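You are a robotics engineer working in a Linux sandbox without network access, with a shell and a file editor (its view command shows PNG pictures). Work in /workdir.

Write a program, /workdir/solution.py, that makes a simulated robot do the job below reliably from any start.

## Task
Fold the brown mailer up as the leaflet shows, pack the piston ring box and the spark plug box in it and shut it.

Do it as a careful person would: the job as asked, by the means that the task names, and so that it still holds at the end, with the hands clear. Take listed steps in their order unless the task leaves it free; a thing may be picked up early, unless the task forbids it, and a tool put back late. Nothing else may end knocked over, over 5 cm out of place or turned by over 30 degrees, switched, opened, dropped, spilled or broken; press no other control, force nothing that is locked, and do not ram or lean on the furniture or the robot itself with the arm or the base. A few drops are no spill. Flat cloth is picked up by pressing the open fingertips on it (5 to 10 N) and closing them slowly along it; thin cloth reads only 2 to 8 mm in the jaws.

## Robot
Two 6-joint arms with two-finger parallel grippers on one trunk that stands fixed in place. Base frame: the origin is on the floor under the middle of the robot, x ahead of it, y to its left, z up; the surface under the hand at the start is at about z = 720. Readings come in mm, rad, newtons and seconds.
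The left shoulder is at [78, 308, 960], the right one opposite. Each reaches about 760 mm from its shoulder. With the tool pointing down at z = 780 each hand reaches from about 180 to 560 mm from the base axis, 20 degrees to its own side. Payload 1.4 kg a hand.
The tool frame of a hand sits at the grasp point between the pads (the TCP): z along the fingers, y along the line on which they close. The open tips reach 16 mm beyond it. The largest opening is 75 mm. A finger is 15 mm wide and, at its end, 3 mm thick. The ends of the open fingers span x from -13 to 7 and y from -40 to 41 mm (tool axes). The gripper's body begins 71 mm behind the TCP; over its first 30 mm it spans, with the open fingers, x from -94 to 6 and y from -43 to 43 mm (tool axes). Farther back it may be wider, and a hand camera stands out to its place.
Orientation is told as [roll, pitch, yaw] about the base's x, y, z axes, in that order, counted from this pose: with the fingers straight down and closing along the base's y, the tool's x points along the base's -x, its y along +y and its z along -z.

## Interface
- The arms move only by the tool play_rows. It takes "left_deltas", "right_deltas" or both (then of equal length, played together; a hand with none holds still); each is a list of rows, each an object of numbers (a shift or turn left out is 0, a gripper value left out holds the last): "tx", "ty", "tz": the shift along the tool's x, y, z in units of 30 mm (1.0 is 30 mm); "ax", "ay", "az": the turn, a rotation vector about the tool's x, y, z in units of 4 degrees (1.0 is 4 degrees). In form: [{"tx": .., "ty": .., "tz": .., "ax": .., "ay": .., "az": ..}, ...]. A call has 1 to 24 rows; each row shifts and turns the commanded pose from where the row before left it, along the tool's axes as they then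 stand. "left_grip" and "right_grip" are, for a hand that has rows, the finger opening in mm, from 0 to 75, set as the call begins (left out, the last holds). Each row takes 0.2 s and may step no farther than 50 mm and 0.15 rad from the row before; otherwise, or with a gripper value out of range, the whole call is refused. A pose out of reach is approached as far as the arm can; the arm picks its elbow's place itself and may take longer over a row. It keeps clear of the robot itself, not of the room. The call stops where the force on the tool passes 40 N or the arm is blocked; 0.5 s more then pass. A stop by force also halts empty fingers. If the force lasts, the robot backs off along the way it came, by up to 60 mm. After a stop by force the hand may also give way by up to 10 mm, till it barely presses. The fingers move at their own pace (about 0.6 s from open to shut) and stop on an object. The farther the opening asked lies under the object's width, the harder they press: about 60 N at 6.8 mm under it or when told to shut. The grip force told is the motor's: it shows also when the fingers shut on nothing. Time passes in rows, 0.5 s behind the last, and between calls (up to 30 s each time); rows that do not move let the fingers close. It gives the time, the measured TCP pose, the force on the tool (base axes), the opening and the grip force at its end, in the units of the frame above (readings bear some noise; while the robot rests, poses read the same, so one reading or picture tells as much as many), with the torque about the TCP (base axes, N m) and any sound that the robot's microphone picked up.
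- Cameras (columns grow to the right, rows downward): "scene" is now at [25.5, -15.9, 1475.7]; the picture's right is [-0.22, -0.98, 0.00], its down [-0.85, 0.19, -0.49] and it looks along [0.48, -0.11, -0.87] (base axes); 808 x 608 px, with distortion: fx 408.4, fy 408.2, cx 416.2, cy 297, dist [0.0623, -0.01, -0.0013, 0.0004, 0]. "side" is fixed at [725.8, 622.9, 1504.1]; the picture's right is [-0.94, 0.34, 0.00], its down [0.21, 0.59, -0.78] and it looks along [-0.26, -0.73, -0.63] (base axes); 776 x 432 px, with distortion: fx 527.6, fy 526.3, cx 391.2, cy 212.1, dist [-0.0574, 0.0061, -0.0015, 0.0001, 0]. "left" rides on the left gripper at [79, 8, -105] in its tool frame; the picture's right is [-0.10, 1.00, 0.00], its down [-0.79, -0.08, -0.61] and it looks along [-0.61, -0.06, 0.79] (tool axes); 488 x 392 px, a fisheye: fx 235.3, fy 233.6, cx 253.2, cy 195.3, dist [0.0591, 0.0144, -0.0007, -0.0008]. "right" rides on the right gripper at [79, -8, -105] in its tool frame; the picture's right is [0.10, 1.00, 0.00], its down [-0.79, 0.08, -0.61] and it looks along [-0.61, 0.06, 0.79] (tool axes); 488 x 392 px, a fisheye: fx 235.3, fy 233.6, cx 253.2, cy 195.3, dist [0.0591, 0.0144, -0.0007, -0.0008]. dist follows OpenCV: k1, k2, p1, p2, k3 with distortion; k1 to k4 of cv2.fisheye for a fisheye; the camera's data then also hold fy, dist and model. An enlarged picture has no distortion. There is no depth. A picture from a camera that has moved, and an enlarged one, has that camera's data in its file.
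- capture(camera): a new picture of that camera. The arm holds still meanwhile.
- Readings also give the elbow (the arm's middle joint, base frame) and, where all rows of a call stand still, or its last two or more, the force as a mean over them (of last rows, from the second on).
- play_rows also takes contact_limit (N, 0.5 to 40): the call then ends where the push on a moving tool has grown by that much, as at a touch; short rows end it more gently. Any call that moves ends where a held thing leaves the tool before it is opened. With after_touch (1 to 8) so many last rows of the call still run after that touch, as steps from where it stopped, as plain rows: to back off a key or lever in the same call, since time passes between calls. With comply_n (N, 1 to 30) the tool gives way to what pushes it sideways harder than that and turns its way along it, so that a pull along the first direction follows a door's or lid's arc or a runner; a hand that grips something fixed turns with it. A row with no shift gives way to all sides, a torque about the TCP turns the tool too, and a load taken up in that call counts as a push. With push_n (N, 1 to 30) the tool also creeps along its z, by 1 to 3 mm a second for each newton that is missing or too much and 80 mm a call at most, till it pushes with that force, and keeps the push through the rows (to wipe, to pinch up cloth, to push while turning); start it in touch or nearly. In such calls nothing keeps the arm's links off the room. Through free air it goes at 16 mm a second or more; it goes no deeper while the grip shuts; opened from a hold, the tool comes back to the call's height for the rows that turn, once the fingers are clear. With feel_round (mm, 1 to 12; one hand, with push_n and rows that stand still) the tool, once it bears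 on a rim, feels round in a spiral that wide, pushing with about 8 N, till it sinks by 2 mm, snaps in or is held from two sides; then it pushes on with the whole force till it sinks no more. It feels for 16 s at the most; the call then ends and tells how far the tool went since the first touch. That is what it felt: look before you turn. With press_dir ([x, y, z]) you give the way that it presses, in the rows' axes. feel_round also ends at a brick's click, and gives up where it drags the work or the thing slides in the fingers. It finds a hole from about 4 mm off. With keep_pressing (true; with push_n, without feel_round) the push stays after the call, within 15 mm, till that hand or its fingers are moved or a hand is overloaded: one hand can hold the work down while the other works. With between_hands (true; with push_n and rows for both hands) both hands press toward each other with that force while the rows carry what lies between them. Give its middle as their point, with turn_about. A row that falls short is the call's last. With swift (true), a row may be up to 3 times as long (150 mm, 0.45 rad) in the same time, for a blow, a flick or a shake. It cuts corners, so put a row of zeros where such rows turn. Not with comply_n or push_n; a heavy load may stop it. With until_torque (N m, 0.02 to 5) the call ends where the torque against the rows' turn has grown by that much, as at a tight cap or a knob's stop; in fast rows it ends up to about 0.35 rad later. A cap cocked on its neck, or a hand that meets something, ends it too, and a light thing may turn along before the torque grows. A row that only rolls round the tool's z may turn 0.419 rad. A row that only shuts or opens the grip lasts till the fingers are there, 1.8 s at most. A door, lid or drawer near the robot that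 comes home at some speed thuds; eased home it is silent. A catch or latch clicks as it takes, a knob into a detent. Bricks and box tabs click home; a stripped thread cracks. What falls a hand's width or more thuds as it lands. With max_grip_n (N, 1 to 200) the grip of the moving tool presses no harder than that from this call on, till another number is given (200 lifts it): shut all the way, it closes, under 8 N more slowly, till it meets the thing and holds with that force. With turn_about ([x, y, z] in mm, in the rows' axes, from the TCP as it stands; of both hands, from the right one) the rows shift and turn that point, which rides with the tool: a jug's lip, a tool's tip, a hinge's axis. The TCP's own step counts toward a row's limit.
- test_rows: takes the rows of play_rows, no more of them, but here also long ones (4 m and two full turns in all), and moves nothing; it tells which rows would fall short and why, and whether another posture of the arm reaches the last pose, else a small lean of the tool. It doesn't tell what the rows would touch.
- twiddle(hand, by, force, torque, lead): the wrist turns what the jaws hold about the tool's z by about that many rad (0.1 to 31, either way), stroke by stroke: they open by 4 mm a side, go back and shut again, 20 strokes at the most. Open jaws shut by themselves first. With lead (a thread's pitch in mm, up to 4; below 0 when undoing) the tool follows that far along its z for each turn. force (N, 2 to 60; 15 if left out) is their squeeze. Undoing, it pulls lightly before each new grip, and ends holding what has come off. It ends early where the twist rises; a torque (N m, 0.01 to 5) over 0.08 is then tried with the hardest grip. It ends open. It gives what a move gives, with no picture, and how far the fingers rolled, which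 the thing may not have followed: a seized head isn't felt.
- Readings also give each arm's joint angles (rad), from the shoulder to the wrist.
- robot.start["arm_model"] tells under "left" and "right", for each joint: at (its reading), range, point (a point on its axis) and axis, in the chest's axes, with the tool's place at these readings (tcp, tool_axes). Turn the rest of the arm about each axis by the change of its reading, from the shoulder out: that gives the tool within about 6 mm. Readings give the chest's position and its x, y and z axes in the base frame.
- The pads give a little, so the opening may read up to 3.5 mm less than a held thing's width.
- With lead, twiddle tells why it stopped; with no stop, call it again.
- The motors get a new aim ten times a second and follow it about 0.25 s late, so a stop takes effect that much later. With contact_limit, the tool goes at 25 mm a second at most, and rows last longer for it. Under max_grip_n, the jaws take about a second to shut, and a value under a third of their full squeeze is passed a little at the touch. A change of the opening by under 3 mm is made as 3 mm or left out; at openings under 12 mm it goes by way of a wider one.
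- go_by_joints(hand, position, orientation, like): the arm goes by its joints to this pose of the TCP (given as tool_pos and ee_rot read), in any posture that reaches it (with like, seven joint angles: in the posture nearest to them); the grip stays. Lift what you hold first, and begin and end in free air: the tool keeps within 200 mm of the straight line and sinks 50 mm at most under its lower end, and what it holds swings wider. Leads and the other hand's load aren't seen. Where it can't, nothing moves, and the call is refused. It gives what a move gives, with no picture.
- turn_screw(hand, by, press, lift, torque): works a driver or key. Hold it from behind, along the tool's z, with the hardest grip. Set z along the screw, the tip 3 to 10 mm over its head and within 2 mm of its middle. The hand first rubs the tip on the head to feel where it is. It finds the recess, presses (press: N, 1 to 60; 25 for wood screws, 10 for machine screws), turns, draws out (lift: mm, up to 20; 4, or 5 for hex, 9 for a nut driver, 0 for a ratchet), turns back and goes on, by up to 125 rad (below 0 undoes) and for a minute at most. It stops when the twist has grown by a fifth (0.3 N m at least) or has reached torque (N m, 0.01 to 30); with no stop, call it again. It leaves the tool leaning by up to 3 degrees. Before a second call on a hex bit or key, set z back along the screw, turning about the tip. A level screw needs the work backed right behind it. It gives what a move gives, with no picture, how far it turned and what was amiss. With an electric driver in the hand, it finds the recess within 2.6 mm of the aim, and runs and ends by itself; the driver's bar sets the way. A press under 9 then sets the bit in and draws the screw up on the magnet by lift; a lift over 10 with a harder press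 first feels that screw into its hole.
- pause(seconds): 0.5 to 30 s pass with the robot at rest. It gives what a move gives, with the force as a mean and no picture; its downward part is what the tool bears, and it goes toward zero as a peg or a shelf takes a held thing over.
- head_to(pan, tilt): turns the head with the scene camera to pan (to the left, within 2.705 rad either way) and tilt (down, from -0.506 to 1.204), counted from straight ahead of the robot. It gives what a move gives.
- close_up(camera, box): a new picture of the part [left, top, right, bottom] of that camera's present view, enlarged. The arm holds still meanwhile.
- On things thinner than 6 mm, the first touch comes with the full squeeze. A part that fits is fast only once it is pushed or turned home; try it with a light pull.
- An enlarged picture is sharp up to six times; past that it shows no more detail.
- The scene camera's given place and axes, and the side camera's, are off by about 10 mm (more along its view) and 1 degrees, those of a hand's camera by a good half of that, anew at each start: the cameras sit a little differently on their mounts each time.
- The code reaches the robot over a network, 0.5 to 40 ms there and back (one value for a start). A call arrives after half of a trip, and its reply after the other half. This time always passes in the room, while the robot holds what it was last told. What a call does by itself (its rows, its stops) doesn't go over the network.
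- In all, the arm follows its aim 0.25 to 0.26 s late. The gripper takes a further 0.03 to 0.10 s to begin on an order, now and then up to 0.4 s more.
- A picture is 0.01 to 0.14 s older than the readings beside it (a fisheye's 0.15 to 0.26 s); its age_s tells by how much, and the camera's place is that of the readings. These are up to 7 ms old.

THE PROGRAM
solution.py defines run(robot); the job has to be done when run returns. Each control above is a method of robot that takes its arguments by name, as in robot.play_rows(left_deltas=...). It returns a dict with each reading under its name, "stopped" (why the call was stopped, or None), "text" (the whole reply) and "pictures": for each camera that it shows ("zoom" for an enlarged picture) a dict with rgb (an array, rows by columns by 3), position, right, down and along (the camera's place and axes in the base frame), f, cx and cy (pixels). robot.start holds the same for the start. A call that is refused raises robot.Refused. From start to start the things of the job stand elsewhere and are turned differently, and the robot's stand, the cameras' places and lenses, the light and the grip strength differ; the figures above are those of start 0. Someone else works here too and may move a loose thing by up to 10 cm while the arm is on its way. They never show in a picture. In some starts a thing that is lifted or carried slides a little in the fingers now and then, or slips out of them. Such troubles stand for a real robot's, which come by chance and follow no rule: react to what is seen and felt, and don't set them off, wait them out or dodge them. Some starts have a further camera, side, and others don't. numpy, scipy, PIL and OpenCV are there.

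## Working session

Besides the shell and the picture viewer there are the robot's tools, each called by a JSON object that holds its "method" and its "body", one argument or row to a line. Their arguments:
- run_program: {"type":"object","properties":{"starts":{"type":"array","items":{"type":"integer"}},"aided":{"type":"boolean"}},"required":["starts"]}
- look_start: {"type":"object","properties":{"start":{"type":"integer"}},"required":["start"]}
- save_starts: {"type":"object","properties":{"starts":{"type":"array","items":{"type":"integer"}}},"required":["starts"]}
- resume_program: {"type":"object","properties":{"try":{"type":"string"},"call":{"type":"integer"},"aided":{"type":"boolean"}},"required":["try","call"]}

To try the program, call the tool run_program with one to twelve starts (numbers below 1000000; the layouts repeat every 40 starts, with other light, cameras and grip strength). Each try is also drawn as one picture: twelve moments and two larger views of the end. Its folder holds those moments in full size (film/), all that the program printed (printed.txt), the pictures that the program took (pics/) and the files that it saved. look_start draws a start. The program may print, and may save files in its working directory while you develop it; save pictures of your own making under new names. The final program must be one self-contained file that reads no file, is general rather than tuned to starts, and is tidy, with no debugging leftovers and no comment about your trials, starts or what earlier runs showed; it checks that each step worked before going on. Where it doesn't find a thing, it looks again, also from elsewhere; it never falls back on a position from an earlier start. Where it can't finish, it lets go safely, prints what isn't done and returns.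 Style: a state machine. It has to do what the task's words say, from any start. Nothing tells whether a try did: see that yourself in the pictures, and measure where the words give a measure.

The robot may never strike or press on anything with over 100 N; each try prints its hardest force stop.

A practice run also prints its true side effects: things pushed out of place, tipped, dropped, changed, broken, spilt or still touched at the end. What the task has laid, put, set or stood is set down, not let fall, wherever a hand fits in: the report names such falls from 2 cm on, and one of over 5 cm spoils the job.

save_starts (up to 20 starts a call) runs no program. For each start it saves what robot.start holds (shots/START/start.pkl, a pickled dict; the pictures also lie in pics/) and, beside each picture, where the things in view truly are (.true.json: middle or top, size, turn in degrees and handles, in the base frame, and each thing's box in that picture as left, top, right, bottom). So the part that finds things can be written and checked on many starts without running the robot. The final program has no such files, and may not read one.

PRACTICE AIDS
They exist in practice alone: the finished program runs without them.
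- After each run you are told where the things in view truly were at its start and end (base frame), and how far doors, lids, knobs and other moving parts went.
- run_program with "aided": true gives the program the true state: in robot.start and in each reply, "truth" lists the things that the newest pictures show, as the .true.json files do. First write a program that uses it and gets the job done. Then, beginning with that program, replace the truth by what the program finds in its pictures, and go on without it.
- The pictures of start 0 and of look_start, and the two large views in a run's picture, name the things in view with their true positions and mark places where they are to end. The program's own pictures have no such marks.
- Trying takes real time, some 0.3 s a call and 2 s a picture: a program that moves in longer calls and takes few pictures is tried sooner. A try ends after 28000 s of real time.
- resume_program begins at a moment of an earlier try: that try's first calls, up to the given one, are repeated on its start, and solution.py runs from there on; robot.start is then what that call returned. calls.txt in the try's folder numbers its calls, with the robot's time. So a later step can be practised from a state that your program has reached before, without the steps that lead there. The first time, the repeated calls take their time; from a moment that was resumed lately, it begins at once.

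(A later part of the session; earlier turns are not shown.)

```bash
cd /workdir; cat src/p1_arm.py src/p2_mailer.py
```

```text
"""Folds the brown mailer, packs the two small boxes in it and shuts it.

Lengths are in mm and forces in N. The mailer's own frame has its origin under the middle of its
floor, X to its right, Y toward its lid and Z up; hinge angles are in degrees, 0 when flat.
"""
import time
from dataclasses import dataclass, field, replace
from itertools import product

import cv2
import numpy as np
from scipy.spatial.transform import Rotation

# ------------------------------------------------------------------ geometry

X, Y, Z = np.eye(3)
BENCH = 720.0


def vec(*values):
    return np.array(values, float)


def unit(vector):
    return vector / (np.linalg.norm(vector, axis=-1, keepdims=True) + 1e-12)


def turn(vector):
    """The rotation matrix of a rotation vector."""
    return cv2.Rodrigues(np.asarray(vector, float))[0]


def turn_vector(axes):
    return Rotation.from_matrix(axes).as_rotvec()


def about(axis, degrees):
    return turn(axis * np.radians(degrees))


def heading(degrees):
    return vec(np.cos(np.radians(degrees)), np.sin(np.radians(degrees)), 0)


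def bearing(vector):
    return np.degrees(np.arctan2(vector[1], vector[0]))


def wrapped(degrees, period=360):
    return (degrees + period / 2) % period - period / 2


def steps(first, last, step):
    return np.linspace(first, last, int(np.ceil(abs(last - first) / step)) + 1)


def lean(toward, tilt, camera):
    """Tool axes: fingers down, the camera on the bearing `camera`, then the tips tilted to `toward`."""
    return about(heading(toward - 90), tilt) @ about(Z, camera) @ np.diag([1.0, -1, -1])


# ------------------------------------------------------------------ arms

SIDES = {"left": 1, "right": -1}
LOW = vec(-2.583, -1.536, 0.26, -1.536, 0.035, -2.059)
HIGH = vec(3.019, 2.059, 3.054, 1.536, 3.107, 2.059)
UPPER_ARM, FOREARM, FOREARM_KINK = 264.0, np.hypot(245, 60), np.arctan2(60, 245)
FLANGE_TO_TCP = vec(166.3, 0, -44)
FLANGE_TO_TOOL = np.array([[0, 0, 1.0], [0, 1, 0], [-1, 0, 0]])
POINTING_DOWN = np.diag([-1.0, 1, -1])
GAINS = vec(80, 80, 80, 10, 10, 10)                          # N m / rad
FLEX = np.radians([0.11, 0.06, 0.11, 0.4, 0.5, 0.5])         # rad / N m, behind the encoders
SAG = np.radians([0, 0.11, 0.33, 0.55, 0.5, 0.5])            # the same under the arm's own weight
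BACKLASH = np.radians([0.2, 0.22, 0.23, 0.22, 0.12, 0.6])
PLAY = BACKLASH + np.radians([0.2, 0.75, 0.6, 0.45, 0.35, 0.4])   # backlash and friction together
TIP = vec(0, 0, 15.5)


def arm_base(name):
    return vec(60, 300 * SIDES[name], 960)


def links(name, q):
    """The TCP, the tool's axes, and a point and the axis of each joint."""
    mirror = -SIDES[name]
    base = arm_base(name)
    swivel = turn(Z * mirror * q[0])
    shoulder = base + swivel @ vec(20, 0, 0)
    elbow = shoulder + swivel @ turn(Y * q[1]) @ vec(0, 0, UPPER_ARM)
    fore = swivel @ turn(Y * (q[1] + q[2] - np.pi / 2))
    knuckle = elbow + fore @ vec(245, 0, 60)
    pitched = fore @ turn(Y * q[3])
    wrist = knuckle + pitched @ vec(74, 0, 0)
    yawed = pitched @ turn(Z * -mirror * (q[4] - np.pi / 2))
    flange = yawed @ turn(X * mirror * q[5])
    across = swivel[:, 1]
    return (wrist + flange @ FLANGE_TO_TCP, flange @ FLANGE_TO_TOOL,
            np.array([base, shoulder, elbow, knuckle, wrist, wrist]),
            np.array([Z * mirror, across, across, across, -mirror * pitched[:, 2], mirror * yawed[:, 0]]))


def solve(name, tcp, axes):
    """The joint angles for a tool pose, and how far inside the arm's limits they are (rad)."""
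    mirror = -SIDES[name]
    flange = axes @ FLANGE_TO_TOOL.T
    wrist = tcp - flange @ FLANGE_TO_TCP - arm_base(name)
    azimuth = np.arctan2(wrist[1], wrist[0])
    swivel = turn(Z * azimuth)
    along = swivel.T @ flange[:, 0]
    sideways, pitch = np.arcsin(np.clip(along[1], -1, 1)), np.arctan2(-along[2], along[0])
    pitched = swivel @ turn(Y * pitch)
    knuckle = swivel.T @ (wrist - 74 * pitched[:, 0]) - vec(20, 0, 0)
    span = np.hypot(knuckle[0], knuckle[2])
    bend = np.arccos(np.clip((span ** 2 - UPPER_ARM ** 2 - FOREARM ** 2) / (2 * UPPER_ARM * FOREARM), -1, 1))
    shoulder = (np.arctan2(knuckle[0], knuckle[2])
                - np.arctan2(FOREARM * np.sin(bend), UPPER_ARM + FOREARM * np.cos(bend)))
    elbow = bend + FOREARM_KINK
    roll = (pitched @ turn(Z * sideways)).T @ flange
    q = vec(mirror * azimuth, shoulder, elbow, pitch - (shoulder + elbow - np.pi / 2),
            np.pi / 2 - mirror * sideways, mirror * np.arctan2(roll[2, 1], roll[1, 1]))
    return q, min((q - LOW).min(), (HIGH - q).min(), (UPPER_ARM + FOREARM - 4 - span) / 150)


def tool_pose(reply, name):
    axes = Rotation.from_euler("xyz", reply[name + "_ee_rot"]).as_matrix() @ POINTING_DOWN
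    return np.array(reply[name + "_tool_pos"], float), axes


@dataclass
class Spot:
    """Where the point `tip` of a tool is to be, how the tool is turned, and the force it exerts there."""
    point: np.ndarray
    axes: np.ndarray
    force: np.ndarray = field(default_factory=lambda: np.zeros(3))
    tip: np.ndarray = field(default_factory=lambda: TIP)

    @property
    def tcp(self):
        return self.point - self.axes @ self.tip

    def shifted(self, by):
        return replace(self, point=self.point + by, force=np.zeros(3))


class OutOfReach(Exception):
    pass


class Arm:
    """Turns true poses of the fingers into commands for soft joints with friction and wrong zeros."""

    def __init__(self, name, reply):
        self.name = name
        self.offset = np.zeros(6)
        self.lead = np.zeros(6)
        self.read(reply)
        self.start_over()

    def read(self, reply):
        self.reading = tool_pose(reply, self.name)
        self.motors = solve(self.name, *self.reading)[0]
        self.gap = reply[self.name + "_finger_gap"]

    def start_over(self):
        """Goes on from where the arm stands, as after a stop."""
        self.sent = self.reading
        self.lead = np.zeros(6)
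        self.load = np.zeros(6)
        self.wanted = self.joints()
        self.goal = self.spot()

    def bending(self, q, load):
        """What the true joint angles have beyond the motors' readings."""
        tcp, axes, points, directions = links(self.name, q)
        middles = np.vstack([(points[1:4] + points[2:5]) / 2, points[4], tcp + axes @ vec(-38, 0, -110)])
        weights = 9.81e-3 * vec(1.3, 1.0, 0.45, 0.4, 0.75)
        levers = np.cross(directions[:, None], middles[None] - points[:, None])[..., 2]
        gravity = -(np.triu(levers, -1) * weights).sum(1)
        return self.offset + SAG * gravity - FLEX * load - BACKLASH * np.clip(self.lead / PLAY, -1, 1)

    def joints(self):
        return self.motors + self.bending(self.motors, self.load)

    def spot(self, tip=TIP):
        tcp, axes = links(self.name, self.joints())[:2]
        return Spot(tcp + axes @ tip, axes, tip=tip)

    def joints_for(self, spot):
        return solve(self.name, spot.tcp, spot.axes)[0]

    def margin(self, spot):
        """How far inside their limits the motors are at a spot."""
        q, margin = solve(self.name, spot.tcp, spot.axes)
        q = q - self.offset
        return min(margin, (q - LOW).min(), (HIGH - q).min())

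    def command(self):
        friction = self.lead - BACKLASH * np.clip(self.lead / PLAY, -1, 1)
        q = self.wanted - self.bending(self.wanted, self.load) + friction + self.load / GAINS
        return links(self.name, np.clip(q, LOW + 0.02, HIGH - 0.02))[:2]

    def step_to(self, spot):
        q, margin = solve(self.name, spot.tcp, spot.axes)
        if margin < -0.1 or spot.point[2] < BENCH - 3:
            raise OutOfReach(f"the {self.name} hand cannot reach {spot.point.round()}")
        points, directions = links(self.name, q)[2:]
        self.lead = np.clip(self.lead + 8 * (q - self.wanted), -PLAY, PLAY)
        self.load = np.cross(directions, (spot.point - points) / 1000) @ spot.force
        self.wanted, self.goal = q, spot
        return self.command()

    def follow(self, spots, pace):
        """Commands for straight lines through the spots, `pace` mm a row."""
        commands = []
        for spot in spots:
            old = self.goal
            start = old.tcp + old.axes @ spot.tip
            twist = turn_vector(old.axes.T @ spot.axes)
            rows = int(np.ceil(max(1, np.linalg.norm(spot.point - start) / pace, np.linalg.norm(twist) / 0.12,
                                   np.linalg.norm(spot.force - old.force) / (1 + pace / 5))))
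            for share in np.arange(1, rows + 1) / rows:
                commands.append(self.step_to(Spot(
                    start + (spot.point - start) * share, old.axes @ turn(twist * share),
                    old.force + (spot.force - old.force) * share, spot.tip)))
        return commands

    def swing(self, path):
        """Commands for a path of joint angles through free air."""
        poses = [links(self.name, q)[:2] for q in path]
        return [self.step_to(Spot(tcp + axes @ TIP, axes)) for tcp, axes in poses]

    def miss(self):
        return self.goal.point - self.spot(self.goal.tip).point

    def nudge(self):
        """A command that makes up for what the joints still lack of the last spot."""
        lack = self.wanted - self.joints()
        way = np.sign(lack)
        lead = way * np.maximum(PLAY, way * (self.lead + lack))
        self.lead = np.where(abs(lack) > np.radians(0.12), np.clip(lead, -4 * PLAY, 4 * PLAY), self.lead)
        return [self.command()]

    def rows(self, commands):
        """The rows of play_rows for the commands; one that is too long is cut up."""
        rows = []
        for tcp, axes in commands:
            (start, old), twist = self.sent, turn_vector(self.sent[1].T @ axes)
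            pieces = int(max(np.linalg.norm(tcp - start) / 48, np.linalg.norm(twist) / 0.145)) + 1
            for piece in range(pieces):
                shift = (old @ turn(twist * piece / pieces)).T @ (tcp - start) / pieces
                values = [*shift / 30, *np.degrees(twist / pieces) / 4]
                rows.append(dict(zip(("tx", "ty", "tz", "ax", "ay", "az"), map(float, values))))
            self.sent = tcp, axes
        return rows


def arm_balls(name, q, gap):
    """Balls (x, y, z, radius) that fill the hand and the forearm, the fingers' first."""
    tcp, axes, points, directions = links(name, q)
    hand = [(x, side * (gap / 2 + max(0, (10 - z) * 0.16)), z, radius) for side in (1, -1) for x, z, radius in
            ((0, 10, 5), (-3, -2, 8), (-14, -14, 9), (-2, -18, 8), (-8, -36, 14), (-32, -36, 14),
             (-8, -58, 16), (-40, -58, 16), (-76, -60, 16))]
    hand += [(x, y, -82, 19) for x in (-10, -44, -78) for y in (-28, 0, 28)]
    hand += [(-44, 0, z, 31) for z in (-110, -135, -160, -185)]
    hand += [(x, SIDES[name] * x / 10, -120, 8) for x in (5, 25, 45, 62)] + [(80, 8 * SIDES[name], -118, 18)]
    hand = np.array(hand, float)
    hand[:, :3] = hand[:, :3] @ axes.T + tcp
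    forearm = [(*(points[3] + (points[2] - points[3]) * share + 15 * Z), 42) for share in np.linspace(0.15, 1, 7)]
    motor = directions[4] * SIDES[name]
    wrist = [(*(points[4] + 72 * motor), 31), (*(points[4] + 68 * motor + 0.28 * (points[3] - points[4])), 31),
             (*(points[4] + 10 * motor), 32), (*(0.8 * points[3] + 0.2 * points[4] + 7 * motor), 46)]
    return np.vstack([hand, wrist, forearm])


def finger_ridges():
    """Points along the four edges of the shut fingers."""
    heights = np.arange(15.5, -54, -1.5)
    back = np.interp(-heights, [-15.5, 30, 53], [-6, -45, -92])
    half = np.interp(-heights, [-15.5, 12, 53], [2.3, 7, 24])
    return np.vstack([np.c_[x, side * half, heights] for x in (back, np.full_like(back, 6)) for side in (1, -1)])


FINGER_RIDGES = finger_ridges()


def standing(point, axes):
    """A hand whose fingertips stand on a level surface at a point."""
    return Spot(point, axes, tip=TIP - np.clip(8 * axes[2], -1, 1) * (6, 2.3, 0))


def gap_to_trunk(balls):
    outside = np.maximum(abs(balls[:, :3] - vec(20, 0, 840)) - vec(108, 400, 22), 0)
    return (np.linalg.norm(outside, axis=1) - balls[:, 3]).min() - 40


def gap_between(balls, others):
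    distances = np.linalg.norm(balls[:, None, :3] - others[None, :, :3], axis=2)
    return (distances - balls[:, None, 3] - others[None, :, 3]).min()


# ------------------------------------------------------------------ the mailer

CARD = 2.8
HALF_WIDTH, HALF_DEPTH, HEIGHT = 85.7, 50.5, 58.8
EAR_HINGE, EAR_LENGTH = 82.4, 46.0
LID_LENGTH, LID_HALF_WIDTH, WING_LENGTH, TUCK_LENGTH = 97.7, 74.4, 49.8, 53.6
OUTER_WALL, WALL_TOP, INNER_WALL = 59.0, 6.9, 56.2
LEFT, RIGHT = -1, 1


@dataclass
class Panel:
    """A piece of the flat blank with the hinge that joins it to its parent."""
    parent: str
    pivot: np.ndarray
    axis: np.ndarray
    outline: np.ndarray


def sided(side, name):
    return ("right " if side == RIGHT else "left ") + name


def make_panels():
    def symmetric(half):
        return np.array(half + [(-x, y) for x, y in half[::-1]])

    ear = np.array([(82.4, 53.8), (124.5, 53.8), (128.4, 57.7), (128.4, 91.3), (104, 106.2), (82.4, 107.4)])
    wing = np.array([(74.4, 112.1), (85, 114.2), (95, 119.3), (105, 128), (115, 140), (124.2, 153.8),
                     (124.2, 183.6), (74.4, 201)])
    outer = np.array([(85.7, -50.5), (90, -52), (144.7, -52), (144.7, 52), (90, 52), (85.7, 50.5)])
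    top = np.array([(144.7, -47.8), (151.6, -47.8), (151.6, 47.8), (144.7, 47.8)])
    inner = np.array([(151.6, -47.8), (207.8, -44.8), (207.8, 44.8), (151.6, 47.8)])
    panels = {
        "floor": Panel(None, 0 * X, X, symmetric([(85.7, -50.5), (85.7, 50.5)])),
        "front wall": Panel("floor", -50.5 * Y, -X, symmetric(
            [(3.3, -99), (8.5, -102.8), (11, -109.4), (82.4, -109.4), (82.4, -50.5)])),
        "back wall": Panel("floor", 50.5 * Y, X, symmetric([(82.4, 50.5), (82.4, 109.3)])),
        "lid": Panel("back wall", 109.3 * Y, X, symmetric([(74.4, 109.3), (74.4, 207)])),
        "tuck flap": Panel("lid", 207 * Y, X, symmetric(
            [(69.9, 207), (69.9, 238.6), (68.1, 247.1), (63.4, 254.1), (56.3, 258.9), (48, 260.6)]))}
    for side in (LEFT, RIGHT):
        for name, parent, hinge, outline in (
                ("front ear", "front wall", 82.4, ear * (1, -1)), ("back ear", "back wall", 82.4, ear),
                ("outer wall", "floor", 85.7, outer), ("wall top", sided(side, "outer wall"), 144.7, top),
                ("inner wall", sided(side, "wall top"), 151.6, inner), ("lid wing", "lid", 74.4, wing)):
            panels[sided(side, name)] = Panel(parent, side * hinge * X, -side * Y, outline * (side, 1))
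    return panels


PANELS = make_panels()
NAMES = list(PANELS)
FLOOR_CORNERS = np.c_[PANELS["floor"].outline, np.zeros(4)]


RASTER_ORIGIN = vec(215, 115)
SLOTS = [np.array([(80.7, -11), (76.3, -11), (76.3, 11), (80.7, 11)]) * (side, 1) for side in (LEFT, RIGHT)]


def blank_raster():
    """The flat blank at half a millimetre a cell: which panel lies there."""
    raster = np.full((770, 860), -1, np.int16)
    for index, outline in [*enumerate(panel.outline for panel in PANELS.values()), *((-1, slot) for slot in SLOTS)]:
        cv2.fillPoly(raster, [((outline + RASTER_ORIGIN) * 16).astype(np.int32)], index, shift=3)
    return raster


BLANK = blank_raster()


def panel_at(points):
    columns, rows = np.moveaxis((points[..., :2] + RASTER_ORIGIN) * 2 + 0.5, -1, 0)
    return BLANK[np.clip(rows, 0, BLANK.shape[0] - 1).astype(int), np.clip(columns, 0, BLANK.shape[1] - 1).astype(int)]


def inside(outline, points):
    a, b = outline, np.roll(outline, -1, 0)
    x, y = points[:, :1], points[:, 1:2]
    crossing = a[:, 0] + (y - a[:, 1]) * (b[:, 0] - a[:, 0]) / (b[:, 1] - a[:, 1] + 1e-12)
    return (((a[:, 1] > y) != (b[:, 1] > y)) & (x < crossing)).sum(1) % 2 == 1


def distance_to(outline, points):
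    """Distance in the plane from points to a polygon, 0 inside it."""
    edges = np.roll(outline, -1, 0) - outline
    offsets = points[:, None, :2] - outline
    shares = np.clip((offsets * edges).sum(2) / (edges ** 2).sum(1), 0, 1)
    return np.linalg.norm(offsets - shares[..., None] * edges, axis=2).min(1) * ~inside(outline, points)


def panel_frames(angles):
    """For each panel the rotation and shift from the flat blank's mid-plane to the mailer's frame."""
    frames = {"floor": (np.eye(3), Z * CARD / 2)}
    for name, panel in PANELS.items():
        if panel.parent:
            fold = about(panel.axis, angles.get(name, 0))
            axes, shift = frames[panel.parent]
            frames[name] = axes @ fold, axes @ (panel.pivot - fold @ panel.pivot) + shift
    return frames


def on_panel(name, angles, x, y, z=0):
    """Where a point of the flat blank gets to, and its panel's axes."""
    axes, shift = panel_frames(angles)[name]
    return axes @ vec(x, y, z) + shift, axes


def against(angles, point, axes, force=0.0, off=0.0):
    """Shut fingers that push on the card's outer face, their tip behind a point of the blank and never lower."""
    name = NAMES[panel_at(vec(*point))]
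    place, panel = on_panel(name, angles, *point)
    normal = panel[:, 2]
    back = unit(-normal + Z * max(0, normal[2]))
    ridges, way = (FINGER_RIDGES - TIP) @ axes.T @ panel + CARD / 2 * Z, back @ panel
    depths = -ridges[:, 2] / way[2]
    in_plane = [index for index, (other, _) in enumerate(panel_frames(angles).values()) if other[:, 2] @ normal > 0.95]
    on_card = np.isin(panel_at((ridges + depths[:, None] * way)[:, :2] + point), in_plane)
    push = normal - 0.5 * min(0, axes[:, 2] @ normal) * axes[:, 2]
    return Spot(place + (depths[on_card].max(initial=CARD / 2) + off) * back, axes, force * push / (push @ normal))


@dataclass
class Mailer:
    centre: np.ndarray
    yaw: float
    angles: dict = field(default_factory=lambda: dict.fromkeys(NAMES[1:], 0.0))

    @property
    def axes(self):
        return about(Z, self.yaw)

    def to_base(self, points):
        return points @ self.axes.T + self.centre

    def from_base(self, points):
        return (points - self.centre) @ self.axes

    def placed(self, spot):
        axes = self.axes
        return Spot(self.to_base(spot.point), axes @ spot.axes, axes @ spot.force, spot.tip)

    def gaps_to(self, balls):
        """For each panel how far it is from the nearest of the balls."""
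        points, gaps = self.from_base(balls[:, :3]), {}
        for name, (axes, shift) in panel_frames(self.angles).items():
            flat = (points - shift) @ axes
            gaps[name] = (np.hypot(distance_to(PANELS[name].outline, flat), flat[:, 2]) - balls[:, 3]).min() - CARD / 2
        return gaps


@dataclass
class Parcel:
    """One of the two boxes to be packed; its yaw is the bearing of its length."""
    name: str
    size: np.ndarray
    green: bool
    centre: np.ndarray = None
    yaw: float = 0.0
    held: bool = False
    packed: bool = False

    def gap_to(self, balls):
        if self.centre is None:
            return np.inf
        outside = np.maximum(abs((balls[:, :3] - self.centre) @ about(Z, self.yaw)) - self.size / 2, 0)
        return (np.linalg.norm(outside, axis=1) - balls[:, 3]).min()
```

```bash
cd /workdir; cat src/p4_motion.py; cat dev/wrap.py; cat dev/build.py; cat dev/exp.py
```

```text
# ------------------------------------------------------------------ moving

BACK_OF_BENCH = (410, 65), (560, 500)      # distance from the front edge and height of the ramp and the leaflet


class Setback(Exception):
    """A step did not go as planned; it can be tried again."""


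def rest_spot(name):
    return Spot(vec(290, 420 * SIDES[name], 905), POINTING_DOWN)


def joint_path(corners):
    """Rows of joint angles through the corners, eased at both ends."""
    corners = np.array(corners)
    lengths = abs(np.diff(corners, axis=0) / vec(0.08, 0.08, 0.08, 0.11, 0.11, 0.12)).max(1)
    marks = np.r_[0, np.cumsum(lengths)]
    strides = np.r_[0.5, np.ones(max(0, int(np.ceil(marks[-1] - 1.6)))), 0.6, 0.35, 0.15]
    stations = np.cumsum(strides) / strides.sum() * marks[-1]
    return list(np.transpose([np.interp(stations, marks, joint) for joint in corners.T]))


class Body:
    """Both arms, moved one at a time and kept clear of each other and of the work."""

    def __init__(self, robot):
        self.robot = robot
        self.arms = {side: Arm(name, robot.start) for side, name in ((LEFT, "left"), (RIGHT, "right"))}
        self.mailer = None
        self.parcels = []

    def call(self, control, **arguments):
        reply = getattr(self.robot, control)(**arguments)
        if "left_tool_pos" in reply:
            for arm in self.arms.values():
                arm.read(reply)
        return reply

    def other(self, arm):
        return self.arms[RIGHT if arm is self.arms[LEFT] else LEFT]

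    def play_together(self, commands, **options):
        rows = {arm.name + "_deltas": arm.rows(poses) for arm, poses in commands.items()}
        length = max(map(len, rows.values()))
        rows = {key: some + [{"tx": 0.0}] * (length - len(some)) for key, some in rows.items()}
        for first in range(0, length, 24):
            reply = self.call("play_rows", **{key: some[first:first + 24] for key, some in rows.items()}, **options)
            options = {}
            if reply["stopped"] or "out of reach" in reply["text"]:
                for arm in commands:
                    arm.start_over()
                raise Setback(reply["stopped"] or "a row fell short")
        return reply

    def play(self, arm, commands, grip=None, squeeze=200):
        options = {} if grip is None else {arm.name + "_grip": float(grip), "max_grip_n": float(squeeze)}
        return self.play_together({arm: commands}, **options)

    def move(self, arm, spots, pace=12, **options):
        return self.play(arm, arm.follow(spots, pace), **options)

    def work(self, arm, spots, pace=12, **options):
        """Moves through spots that are given in the mailer's frame."""
        return self.move(arm, [self.mailer.placed(spot) for spot in spots], pace, **options)

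    def set_grip(self, arm, opening, squeeze=200):
        return self.play(arm, [arm.sent] * (6 if squeeze < 200 else 2), grip=opening, squeeze=squeeze)

    def touch_down(self, arm, spot, force):
        """Sets the fingertips gently on a spot (base frame) and presses down."""
        self.move(arm, [spot.shifted(7 * Z)])
        self.settle(arm, 2.5)
        self.play(arm, arm.follow([replace(spot, force=-3 * Z)], 2.5) + arm.follow([replace(spot, force=-force * Z)], 12))

    def settle(self, arm, within=1.2):
        for _ in range(3):
            if np.linalg.norm(arm.miss()) < within:
                break
            self.play(arm, arm.nudge())

    def go_by_joints(self, arm, spot):
        """The one move to an absolute pose; after it the commanded pose is known."""
        (tcp, axes), = arm.follow([spot], np.inf)[-1:]
        turned = Rotation.from_matrix(axes @ POINTING_DOWN).as_euler("xyz")
        self.call("go_by_joints", hand=arm.name, position=tcp.tolist(), orientation=turned.tolist(),
                  like=np.insert(arm.wanted, 2, 0).tolist())
        arm.sent = tcp, axes

    def gap_to_back(self, balls):
        """How far the balls are from what stands along the back of the bench."""
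        normal, offset = self.edge
        depth, height = balls[:, :3] @ normal - offset, balls[:, 2] - BENCH
        return min((np.hypot(np.maximum(back - depth, 0), np.maximum(height - top, 0)) - balls[:, 3]).min()
                   for back, top in BACK_OF_BENCH)

    def clearance(self, arm, q, gap):
        balls, other = arm_balls(arm.name, q, gap), self.other(arm)
        gaps = [(balls[:, 2] - balls[:, 3]).min() - BENCH, self.gap_to_back(balls), gap_to_trunk(balls) - 5,
                gap_between(balls, arm_balls(other.name, other.wanted, other.gap)) - 10]
        gaps += [parcel.gap_to(balls) for parcel in self.parcels if not parcel.held]
        if self.mailer:
            gaps += self.mailer.gaps_to(balls).values()
        return min(gaps)

    def route(self, arm, end, gap):
        """The first of a few ways through the air that keeps clear of everything, else the clearest."""
        def raised(q, by):
            tcp, axes = links(arm.name, q)[:2]
            higher, margin = solve(arm.name, tcp + by * Z, axes)
            return higher if margin > 0.05 or by == 0 else None

        start = arm.wanted
        rest = arm.joints_for(rest_spot(arm.name))
        heights = sorted(product((0, 40, 90, 150), repeat=2), key=sum)
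        ways = [[start, raised(start, up), *by, raised(end, down), end] for by in ([], [rest]) for up, down in heights]
        ends = [(links(arm.name, q)[0], self.clearance(arm, q, gap)) for q in (start, end)]
        best, best_slack = None, -np.inf
        for corners in ways:
            if any(corner is None for corner in corners):
                continue
            path, slack = joint_path(corners), np.inf
            for q in path[:-1]:
                tcp = links(arm.name, q)[0]
                needed = min(22, *(room + 0.1 * np.linalg.norm(tcp - place) - 3 for place, room in ends))
                slack = min(slack, self.clearance(arm, q, gap) - needed)
                if slack < min(best_slack, 0):
                    break
            if slack > best_slack:
                best, best_slack = path, slack
            if slack >= 0:
                break
        return best

    def travel(self, arm, spot, grip=None):
        if arm.margin(spot) < -0.05:
            raise OutOfReach(f"the {arm.name} hand cannot reach {spot.point.round()}")
        path = self.route(arm, arm.joints_for(spot), max(arm.gap, grip or 0))
        self.play(arm, arm.swing(path[:-1]) + [arm.step_to(spot)], grip=grip)

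    def rest(self, arm):
        self.travel(arm, rest_spot(arm.name))



# ------------------------------------------------------------------ looking

HEAD_PAN, HEAD_TILT = -0.05, 1.05
SHOULDER_PLATE = np.array([(105, y, 850, 68) for y in range(-400, 401, 30)], float)
OWN_HAND_BALLS = 31
GOOD_SHARE, GOOD_PARCEL = 0.62, 0.7


class Watcher(Body):
    """The body with its three cameras, and what they tell of the work and of the arms' own errors."""

    def __init__(self, robot):
        super().__init__(robot)
        pictures = robot.start["pictures"]
        self.belief = Belief()
        self.casts = {name: colour_cast(pictures[name]) for name in ("scene", *SIDES)}
        self.mounts = {arm.name: fit_mount(Camera.of(pictures[arm.name]).seen_from(*arm.reading)) for arm in self.arms.values()}
        self.head = None

    def adopt(self):
        self.mailer = mailer_of(self.belief.state)
        for arm in self.arms.values():
            arm.offset = arm_error(self.belief.state, arm.name)

    def expect(self, angles, spread=12):
        for hinge, angle in angles.items():
            self.belief.expect(hinge_index(hinge), angle, spread)
        self.adopt()

    def hiding(self, looking=None):
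        """Balls for what the robot hides from a camera."""
        balls = [] if looking else [SHOULDER_PLATE]
        for arm in self.arms.values():
            filled = arm_balls(arm.name, arm.joints(), arm.gap)
            balls.append(filled[:OWN_HAND_BALLS] + (0, 0, 0, 3) if arm is looking else filled + (0, 0, 0, 8))
        return np.vstack(balls)

    def head_view(self, point, radius):
        """An enlarged picture of what lies within a radius of a point."""
        size = vec(*self.head.picture["rgb"].shape[1::-1])
        half = np.minimum(self.head.picture["f"] * radius / np.linalg.norm(point - self.head.position) * size / size[1], size / 2)
        middle = np.clip(self.head.project(point), half, size - half)
        box = np.r_[middle - half, middle + half].round().astype(int).tolist()
        picture = self.call("close_up", camera="scene", box=box)["pictures"]["zoom"]
        return View(Camera.of(picture), self.casts["scene"], self.hiding())

    def hand_view(self, arm):
        time.sleep(0.4)
        picture = self.call("capture", camera=arm.name)["pictures"][arm.name]
        if self.mounts[arm.name][1] < 0.7 and arm.gap > 74:
            anew = fit_mount(Camera.of(picture).seen_from(*arm.reading))
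            self.mounts[arm.name] = max(self.mounts[arm.name], anew, key=lambda mount: mount[1])
        self.belief.expect(SLACK[arm.name], 0, SLACK_SPREAD)
        self.belief.loosen(ZEROS[arm.name], 0.03)
        return View(replace(self.mounts[arm.name][0], picture=picture), self.casts[arm.name], self.hiding(arm), arm)

    def explain(self, view, needed=GOOD_SHARE):
        state, information, share = self.belief.fit(view)
        if share >= needed:
            self.belief.accept(state, information)
            self.adopt()
        return share >= needed

    def search_mailer(self):
        """Finds the mailer wherever it is on the bench."""
        view = self.head_view(vec(440, -60, BENCH), 420)
        for place in self.belief.search(view):
            self.belief.expect(PLACE, place, (10, 10, 4))
            if self.explain(view, 0.5):
                return view
        raise Setback("the mailer is not to be seen")

    def look(self):
        """Sees from the head how the mailer lies after it was touched."""
        view = self.head_view(self.mailer.to_base(vec(0, 50, 50)), 205)
        for place, hinges in (((2.5, 2.5, 1.2), 3.2), ((12, 12, 6), 10)):
            self.belief.loosen(PLACE, place)
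            self.belief.loosen(HINGES, hinges)
            if self.explain(view):
                return
        self.search_mailer()

    def sight(self, arm):
        """Sees from a hand where its fingers truly are; a mailer that is not where it was is a setback."""
        self.belief.loosen(PLACE, (0.5, 0.5, 0.15))
        self.belief.loosen(HINGES, 0.7)
        view = self.hand_view(arm)
        if not self.explain(view, 0.5):
            before = self.mailer
            self.look()
            if np.linalg.norm(self.mailer.to_base(FLOOR_CORNERS) - before.to_base(FLOOR_CORNERS), axis=1).max() > 10:
                raise Setback("the mailer has moved")
            self.explain(view, 0.35)
        return view

    def look_at_parcel(self, parcel):
        """Finds a box from the head: where it was, else anywhere on the bench; says whether it is there."""
        for anywhere in (False, True):
            if anywhere:
                view = self.head_view(vec(520, 40, BENCH), 380)
                found, score = search_parcel(view, view.camera(self.belief.state), parcel)
                if score < 0.3:
                    return False
                parcel.centre = found.centre
            if parcel.centre is not None:
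                view = self.head_view(parcel.centre, 130)
                found, score = fit_parcel(view, view.camera(self.belief.state), parcel, 24)
                if score > GOOD_PARCEL:
                    parcel.centre, parcel.yaw = found.centre, found.yaw
                    return True
        return False

    def look_at_parcels(self):
        for parcel in self.parcels:
            if not parcel.packed and not self.look_at_parcel(parcel):
                raise Setback(f"the {parcel.name} is not to be seen")

    def survey(self):
        """Takes the hands out of the view, then finds the mailer, the boxes and the bench's edge."""
        for arm in self.arms.values():
            self.go_by_joints(arm, rest_spot(arm.name))
        self.call("head_to", pan=HEAD_PAN, tilt=HEAD_TILT)
        self.head = Camera.of(self.call("capture", camera="scene")["pictures"]["scene"])
        self.belief.state[PLACE] = 400, -100, -90
        view = self.search_mailer()
        self.look()
        self.look_at_parcels()
        on_bench = np.array([thing.centre for thing in (self.mailer, *self.parcels)])
        self.edge = find_bench_edge(view, view.camera(self.belief.state), on_bench)[1:]

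    def calibrate(self, arm):
        """A look at the flat blank from two sides tells the arm's errors."""
        side = SIDES[arm.name]
        x, y, _ = self.mailer.to_base(40 * Y)
        point = vec(np.clip(x, 360, 430), side * np.clip(side * y + 70, -40, 250), BENCH + 110)
        away = bearing(point - arm_base(arm.name))
        for swing, tilt in ((0, 5), (50 * side, 30)):
            self.travel(arm, Spot(point, lean(away - swing, tilt, away + 180 + swing)), grip=75)
            self.sight(arm)
        self.rest(arm)

import sys,os,pickle,glob,time,types,json
sys.path.insert(0,'/workdir/dev')
import lab as OLD
np.set_printoptions(precision=1,suppress=True,linewidth=200)
LONG={v:k for k,v in OLD.SHORT.items()}
class Tap:
    "counts calls, keeps truth, saves pictures with their context"
    def __init__(s,robot,n=0): s.r=robot; s.start=robot.start; s.n=n; s.fresh={}; s.job=None; s.last=robot.start
    def __getattr__(s,name):
        def f(**kw):
            s.n+=1; r=getattr(s.r,name)(**kw)
            for l in r['text'].split('\n'):
                if any(w in l for w in('sound','heard','out of reach','click','thud')): print(f'   [{s.n}] TEXT',l[:200])
            if r.get('stopped'): print(f'   [{s.n}] STOP',r['stopped'])
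            if 'left_tool_pos' in r: s.last=r
            if name=='play_rows' and s.job:
              for a in [a for a in s.job.arms.values() if a.name+'_deltas' in kw]:
                a.read(r); A=s.job.mailer.axes if s.job.mailer else np.eye(3); o=s.job.mailer.centre if s.job.mailer else 0
                with open('log.txt','a') as fh: print(f"[{s.n}] {a.name[0]} n{len(kw[a.name+'_deltas'])} goal",(a.goal.point-o)@A,'ff',a.goal.force@A,'miss',a.miss()@A,'rot',np.degrees(turn_vector(a.goal.axes@a.spot().axes.T))@A,'F',np.array(r[a.name+'_ft_force'])@A,'g',a.gap,'| lead',np.degrees(a.lead),'lack',np.degrees(a.wanted-a.joints()),file=fh)
            if r.get('pictures') and name in('capture','close_up'):
                s.fresh={t['name']:t for t in r.get('truth',[])}
                for k,c in r['pictures'].items():
                    j=s.job; c=dict(c); c['rgb']=cv2.imencode('.png',c['rgb'])[1]
                    with open('data.pkl','ab') as fh: pickle.dump(dict(n=s.n,name=name,kw=kw,pic=c,truth=s.fresh,state=j.state,job=freeze(j)),fh)
            return r
        return f
class P(pickle.Pickler):
    def persistent_id(s,o):
        if isinstance(o,Tap): return 'tap'
        if isinstance(o,type) and globals().get(o.__name__) is o and o.__module__==Tap.__module__: return 'C'+o.__name__
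def freeze(o):
    import io,copyreg
    def enc(x,memo):
        if id(x) in memo: return memo[id(x)]
        if isinstance(x,Tap): return None
        if type(x).__module__==Tap.__module__:
            d=memo[id(x)]={'__class':type(x).__name__}; d.update({k:enc(v,memo) for k,v in vars(x).items()}); return d
        if type(x) is dict: return {k:(np.zeros(v.shape[:2]+(0,),np.uint8) if k=='rgb' else enc(v,memo)) for k,v in x.items()}
        if type(x) in(list,tuple): return type(x)(enc(v,memo) for v in x)
        return x
    return pickle.dumps(enc(o,{}))
def thaw(b):
    def dec(x,memo):
        if id(x) in memo: return memo[id(x)]
        if type(x) is dict and '__class' in x:
            o=memo[id(x)]=object.__new__(globals()[x['__class']]); o.__dict__.update({k:dec(v,memo) for k,v in x.items() if k!='__class'}); return o
        if type(x) is dict: return {k:dec(v,memo) for k,v in x.items()}
        if type(x) in(list,tuple): return type(x)(dec(v,memo) for v in x)
        return x
    return dec(pickle.loads(b),{})
def angles_text(A): return ' '.join(f"{OLD.SHORT[k]}={v:.0f}" for k,v in A.items() if abs(v)>1.5)
def overlay(view,state,k=1.0):
    im=cv2.resize((255*(view.given.picture['rgb'][...,::-1]/255.)**.7).astype(np.uint8),None,fx=k,fy=k,interpolation=cv2.INTER_CUBIC)
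    e=view.edges(state); a=view.agreement(e)
    for u,f,g,dk in zip(e.pixels,e.free,a,e.dark): cv2.circle(im,tuple(((u+.5)*k*8-4).astype(int)),10 if dk else 6,((0,255,0) if f else (255,255,0)) if g>.5 else ((0,0,255) if f else (255,0,255)),-1,cv2.LINE_AA,3)
    return im
def truth_text(s,compare=False):
    T=s.robot.fresh; m=T.get('brown mailer'); A={k:T['brown mailer '+k]['now'] for k in NAMES[1:] if 'brown mailer '+k in T}; B=s.mailer.angles
    t=f"box {m['centre'][0]:.0f},{m['centre'][1]:.0f},{m['centre'][2]-721:.0f} {m['yaw']:.0f} t{m['tilt']} | " if m else ''
    if not T: return f"est {s.mailer.centre[0]:.0f},{s.mailer.centre[1]:.0f} {s.mailer.yaw:.0f} | "+angles_text(B)
    return t+' '.join(f"{OLD.SHORT[k]}={v:.0f}"+(f"[{B[k]:.0f}]" if compare and abs(B[k]-v)>5 else '') for k,v in A.items() if abs(v)>2.5 or compare and abs(B[k]-v)>5)
def explain(s,view,needed=GOOD_SHARE,orig=Watcher.explain,fit=Belief.fit):
    got=[]; Belief.fit=lambda b,v:got.append(fit(b,v)) or got[0]; a=view.arm
    def tip(st): tcp,ax=links(a.name,view.joints+arm_error(st,a.name))[:2]; return mailer_of(st).from_base(tcp+ax@TIP)
    old=s.belief.state.copy()
    if a: old[SLACK[a.name]]=np.degrees(a.offset)-old[ZEROS[a.name]]
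    ok=orig(s,view,needed); Belief.fit=fit; st,_,share=got[0]
    cv2.imwrite(f"v{s.robot.n:03d}_{s.state}_{a.name if a else 'scene'}.jpg",overlay(view,st,1.5 if a else 1))
    if a:
        t=f"[{s.robot.n}] sight {a.name[0]} {share:.2f} corr {tip(st)-tip(old)}"
        if not ok or abs(tip(st)-tip(old)).max()>7: print(t)
        else: print(t,file=open('log.txt','a'))
    else: print(f"[{s.robot.n}] LOOK {share:.2f}",truth_text(s,True) if s.mailer else '')
    return ok
Watcher.explain=explain
def peek(s,tag='',side=False):
    if OPTS['mode']!='aid': return
    if side and not hasattr(s,'sidecam'): s.sidecam={k:v for k,v in s.call('capture',camera='side')['pictures']['side'].items() if k!='rgb'}
    if side:
        u=OLD.project(s.sidecam,s.mailer.to_base(vec(0,0,50)))[0]; h=60; im=s.call('close_up',camera='side',box=[int(u[0]-h*1.33),int(u[1]-h),int(u[0]+h*1.33),int(u[1]+h)])['pictures']['zoom']['rgb']
    else: im=s.head_view(s.mailer.to_base(vec(0,10,40)),150).given.picture['rgb']
    cv2.imwrite(f"v{s.robot.n:03d}_{tag}_peek.jpg",im[...,::-1]); print(f'[{s.robot.n}] peek {tag}',truth_text(s))
Job.peek=peek
def tell(s,arm,tag=''):
    m=s.mailer; print(f'   [{s.robot.n}] {tag} {arm.name[0]} goal',m.from_base(arm.goal.point),'miss',arm.miss()@m.axes,'F',np.array(s.robot.last[arm.name+'_ft_force'])@m.axes,'gap',arm.gap)
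Job.tell=tell
exec(open('/workdir/dev/exp.py').read())
def run(robot):
    if OPTS['src']:
        src=glob.glob(f"/workdir/runs/{OPTS['src']}*")[0]; job=thaw(pickle.load(open(src+'/state.pkl','rb'))[OPTS['call']]); tap=job.robot=Tap(robot,OPTS['call'])
        if OPTS['state']: job.state=OPTS['state']
        if 'target' in OPTS: x,y,a=eval(OPTS['target']); job.target=Mailer(vec(x,y,720),a)
    else:
        tap=Tap(robot); job=Job(tap)
    tap.job=job; hist={}; step=type(job).step
    def logged(s):
        hist[tap.n]=freeze(s); pickle.dump(hist,open('state.pkl','wb'))
        if s.state==OPTS.get('stop'): print(f'== [{tap.n}] stop before',s.state); raise SystemExit
        s.patience=3 if s.state in('park','drag') else int(OPTS.get('patience',0))
        print(f'== [{tap.n}]',s.state); return step(s)
    type(job).step=logged
    try: job.run()
    except SystemExit: pass
"""build.py [final | aid [TRY CALL [STATE]]] [-s STOPSTATE] : concatenates src into solution.py"""
import sys,glob,json
a=sys.argv[1:]; opts={}
while len(a)>1 and a[-2].startswith('--'): opts[a[-2][2:]]=a[-1]; a=a[:-2]
code=''.join(open(f).read() for f in sorted(glob.glob('/workdir/src/p*.py')))
open('/workdir/dev/sol.py','w').write(code)
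if a and a[0]!='final':
    opts.update(mode=a[0],src=a[1] if len(a)>1 else None,call=int(a[2]) if len(a)>2 else None,state=a[3] if len(a)>3 else None)
    code+=f"\nOPTS={opts!r}\n"+open('/workdir/dev/wrap.py').read()
if a: open('/workdir/solution.py','w').write(code)
def snap(self,arm,tag,point,half=45):
    time.sleep(.4); v=self.hand_view(arm); c=v.camera(self.belief.state); u=c.project(self.mailer.to_base(vec(*point)))
    u=np.clip(u,(half*1.25,half),(488-half*1.25,392-half))
    r=self.call('close_up',camera=arm.name,box=[int(u[0]-half*1.25),int(u[1]-half),int(u[0]+half*1.25),int(u[1]+half)])
    cv2.imwrite(f"v{self.robot.n:03d}_{tag}_peek.jpg",r['pictures']['zoom']['rgb'][...,::-1]); print(f'[{self.robot.n}] snap',tag,truth_text(self))
Job.snap=snap
def slot(self,tag,side=1):
    im=self.head_view(self.mailer.to_base(vec(side*70,0,25)),55).given.picture['rgb']
    cv2.imwrite(f"v{self.robot.n:03d}_{tag}_peek.jpg",im[...,::-1]); print(f'[{self.robot.n}] peek {tag}',truth_text(self))
Job.slot=slot
def exp(self):
    side=RIGHT; arm=self.arms[side]
    self.set_grip(arm,0,squeeze=8); self.peek('g8')
    for z,f in ((22,8),(20,14),(18,20),(18,26)):
        self.work(arm,[astride_spot(side,80,z,f)],pace=5); self.call('pause',seconds=1); self.tell(arm); self.peek(f'press{f}')
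    self.snap(arm,'hand',(78,0,3),60)
    self.set_grip(arm,0,squeeze=40); self.peek('g40')
    self.work(arm,[astride_spot(side,80,24)],pace=5)
    self.set_grip(arm,30); self.peek('open30')
    self.work(arm,[astride_spot(side,82,85)]); self.make_way(arm); self.slot('free')
    return 'done'
Job.exp=exp
```

```bash
cd /workdir; ls runs | tail -12; ls runs/057*; ls view; ls runs/055* | head -80; cat dev/opt.py; cat dev/dry.py
```

```text
046_start5
047_start5
048_start5
049_start5
050_start5
051_start5
052_start5
053_start5
054_start5
055_start5
056_start5
057_start5
calls.txt
data.pkl
film
film.png
log.txt
pics
printed.txt
solution.py
state.pkl
v283_g8_peek.jpg
v286_press8_peek.jpg
v289_press14_peek.jpg
v292_press20_peek.jpg
a.png
b.png
m0.png
m12.png
m18.png
m24.png
m6.png
calls.txt
data.pkl
film
film.png
log.txt
pics
printed.txt
solution.py
state.pkl
v249_hold_left_left.jpg
v256_hold_peek.jpg
v258_raise_right_right.jpg
v261_tipped_peek.jpg
v265_under_peek.jpg
v269_raised_peek.jpg
v271_t78_peek.jpg
v274_astride_peek.jpg
v279_closed_peek.jpg
v281_squeezed_peek.jpg
from chk import *
EDGES=[170,320,130,200]
def backgap(b,e):
    d=(b[:,0]-b[:,1]-e)/2**.5; h=b[:,2]-720
    return min((np.hypot(np.maximum(k-d,0),np.maximum(h-t,0))-b[:,3]).min() for k,t in BACK_OF_BENCH)
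TIPS=[0,1,2,3,9,10,11,12]
def score(items,poses=(0,1,2,3),detail=False):
    "items: (angles, [(side,spot,gap,touch-names)...]); gives weighted least clearance"
    T=[]
    for k,(A,hands) in enumerate(items):
        for i in poses:
            B=[balls_in(s,sp,g,POSES[i]) for s,sp,g,_ in hands]
            for (s,sp,g,touch),(b,c,mg,j) in zip(hands,B):
                w=f'#{k} {"L" if s<0 else "R"} p{i}'
                T+=[(mg*120,f'{w} reach{j} {mg:.2f}'),(gap_to_trunk(c),w+' trunk'),(1.5*backgap(b,EDGES[i]),w+' back')]
                if i==poses[0]:
                    T.append((2.5*((b[18:,2]-b[18:,3]).min()-720-3),w+' bench'))
                    M=replace(POSES[i],angles=A); g1=M.gaps_to(b); g2=M.gaps_to(np.delete(b,TIPS,0)); fr=panel_frames(A)
                    for n in g1:
                        if n in touch:
                            if touch[n]: T.append((3*(g2[n]+touch[n]),f'{w} {OLD.SHORT.get(n,n)}* {g2[n]:.0f}'))
                        elif fr[n][0][2,2]<.99: T.append((3*g1[n],f'{w} {OLD.SHORT[n]} {g1[n]:.0f}'))
            if len(B)==2: T.append((min(gap_between(B[0][0],B[1][0]),gap_between(B[0][1],B[1][1])),f'#{k} p{i} arms'))
    if detail:
        seen={}
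        for v,t in sorted(T):
            key=tuple(t.split()[1::2]) if 'arms' not in t else 'arms'
            seen.setdefault(key,f'{v:.0f}:{t}')
        return list(seen.values())[:6]
    v=np.array([t[0] for t in T]); v=np.minimum(v,45); return v.min()-3*np.log(np.exp(-(v-v.min())/3).sum())/2
def search(f,x0,step,lo=None,hi=None,n=250,poses=(0,1,2,3),pull=0.):
    rng=np.random.default_rng(1); x=x0=vec(*x0); step=vec(*step)
    g=lambda x:score(f(x),poses)-pull*abs((x-x0)/np.maximum(step,1e-6)).sum()
    best=g(x)
    for i in range(n):
        y=x+rng.normal(size=len(x))*step*rng.choice([.3,1,2])*(rng.random(len(x))<.5)
        if lo is not None: y=np.clip(y,lo,hi)
        r=g(y)
        if r>best: x,best=y,r
    print(x.round().astype(int).tolist(),score(f(x.round()),poses,True)); return x
def att(keys,x,a,side=LEFT):
    t,k,c=[np.interp(a,keys,x[i::3][:len(keys)]) for i in range(3)]
    return lean(t,k,c) if side==LEFT else lean(180-t,k,180-c)
def pinspot(x,force=16): return replace(standing(vec(x[0],x[1],CARD),lean(*x[2:5])),force=-force*Z)
"""dry.py : runs the resumed dev build against a perfect robot that sees nothing new; prints reach and clearance per call"""
import sys; sys.path.insert(0,'/workdir/dev')
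src=open('/workdir/solution.py').read(); exec(src.replace('def run(','def run_('))
job=thaw(pickle.load(open(glob.glob(f"/workdir/runs/{OPTS['src']}*")[0]+'/state.pkl','rb'))[OPTS['call']])
if OPTS['state']: job.state=OPTS['state']
V='-v' in sys.argv
class Fake:
    n=OPTS['call']; last={h+'_ft_force':[0,0,0] for h in('left','right')}; gaps={a.name:a.gap for a in job.arms.values()}; pose={a.name:a.sent for a in job.arms.values()}
    def reply(s):
        r={'stopped':None,'text':''}
        for a in job.arms.values():
            q=a.wanted-a.bending(a.wanted,a.load); p,R=links(a.name,q)[:2]
            r.update({a.name+'_tool_pos':p,a.name+'_ee_rot':Rotation.from_matrix(R@POINTING_DOWN).as_euler('xyz'),a.name+'_finger_gap':s.gaps[a.name],a.name+'_ft_force':[0,0,0],a.name+'_grip_force':0})
        return r
    def play_rows(s,**kw):
        s.n+=1
        for a in job.arms.values():
            if a.name+'_grip' in kw: s.gaps[a.name]=kw[a.name+'_grip']
            if a.name+'_deltas' not in kw: continue
            p,R=s.pose[a.name]; mg=tr=og=999; o=job.other(a); ob=arm_balls(o.name,solve(o.name,*s.pose[o.name])[0],s.gaps[o.name])
            for d in kw[a.name+'_deltas']:
                g=lambda k:d.get(k,0); p=p+R@vec(g('tx'),g('ty'),g('tz'))*30; R=R@turn(np.radians(vec(g('ax'),g('ay'),g('az'))*4))
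                q,m=solve(a.name,p,R); b=arm_balls(a.name,q,s.gaps[a.name]); mg=min(mg,m); tr=min(tr,gap_to_trunk(b)); og=min(og,gap_between(b,ob))
            s.pose[a.name]=p,R; b=arm_balls(a.name,a.wanted,s.gaps[a.name]); z=(b[18:,2]-b[18:,3]).min()-720
            if V or mg<.1 or tr<10 or og<15 or z<8: print(f"  [{s.n}] {a.name[0]} n{len(kw[a.name+'_deltas'])} reach {mg:.2f} trunk {tr:.0f} other {og:.0f} z {z:.0f}",job.mailer.from_base(a.goal.point))
        return s.reply()
    def __getattr__(s,k): return lambda **kw: s.reply()
job.robot=Fake()
for k in('look','peek','sight','look_at_parcels','look_at_parcel','tell','search_mailer','snap','slot'): setattr(type(job),k,lambda *a,**k:None)
if hasattr(Job,'crease'):
    c0,r0=Job.push,Job.raise_wall
    def c1(s,side,hinge,stroke,aim,goal): c0(s,side,hinge,stroke,aim,goal); s.expect({hinge:goal})
    def r1(s,w): r0(s,w); s.expect({w:40})
    Job.push,Job.raise_wall=c1,r1
    sl=Job.slide
    def s1(s,p): sl(s,p); s.belief.state[PLACE]=*s.target.centre[:2],s.target.yaw; s.adopt()
    Job.slide=s1
t=time.time()
while job.state not in('done',OPTS.get('stop')): print('==',job.state); job.state=job.step()
print('dry ok',job.robot.n-OPTS['call'],'calls',round(time.time()-t,1),'s')
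```

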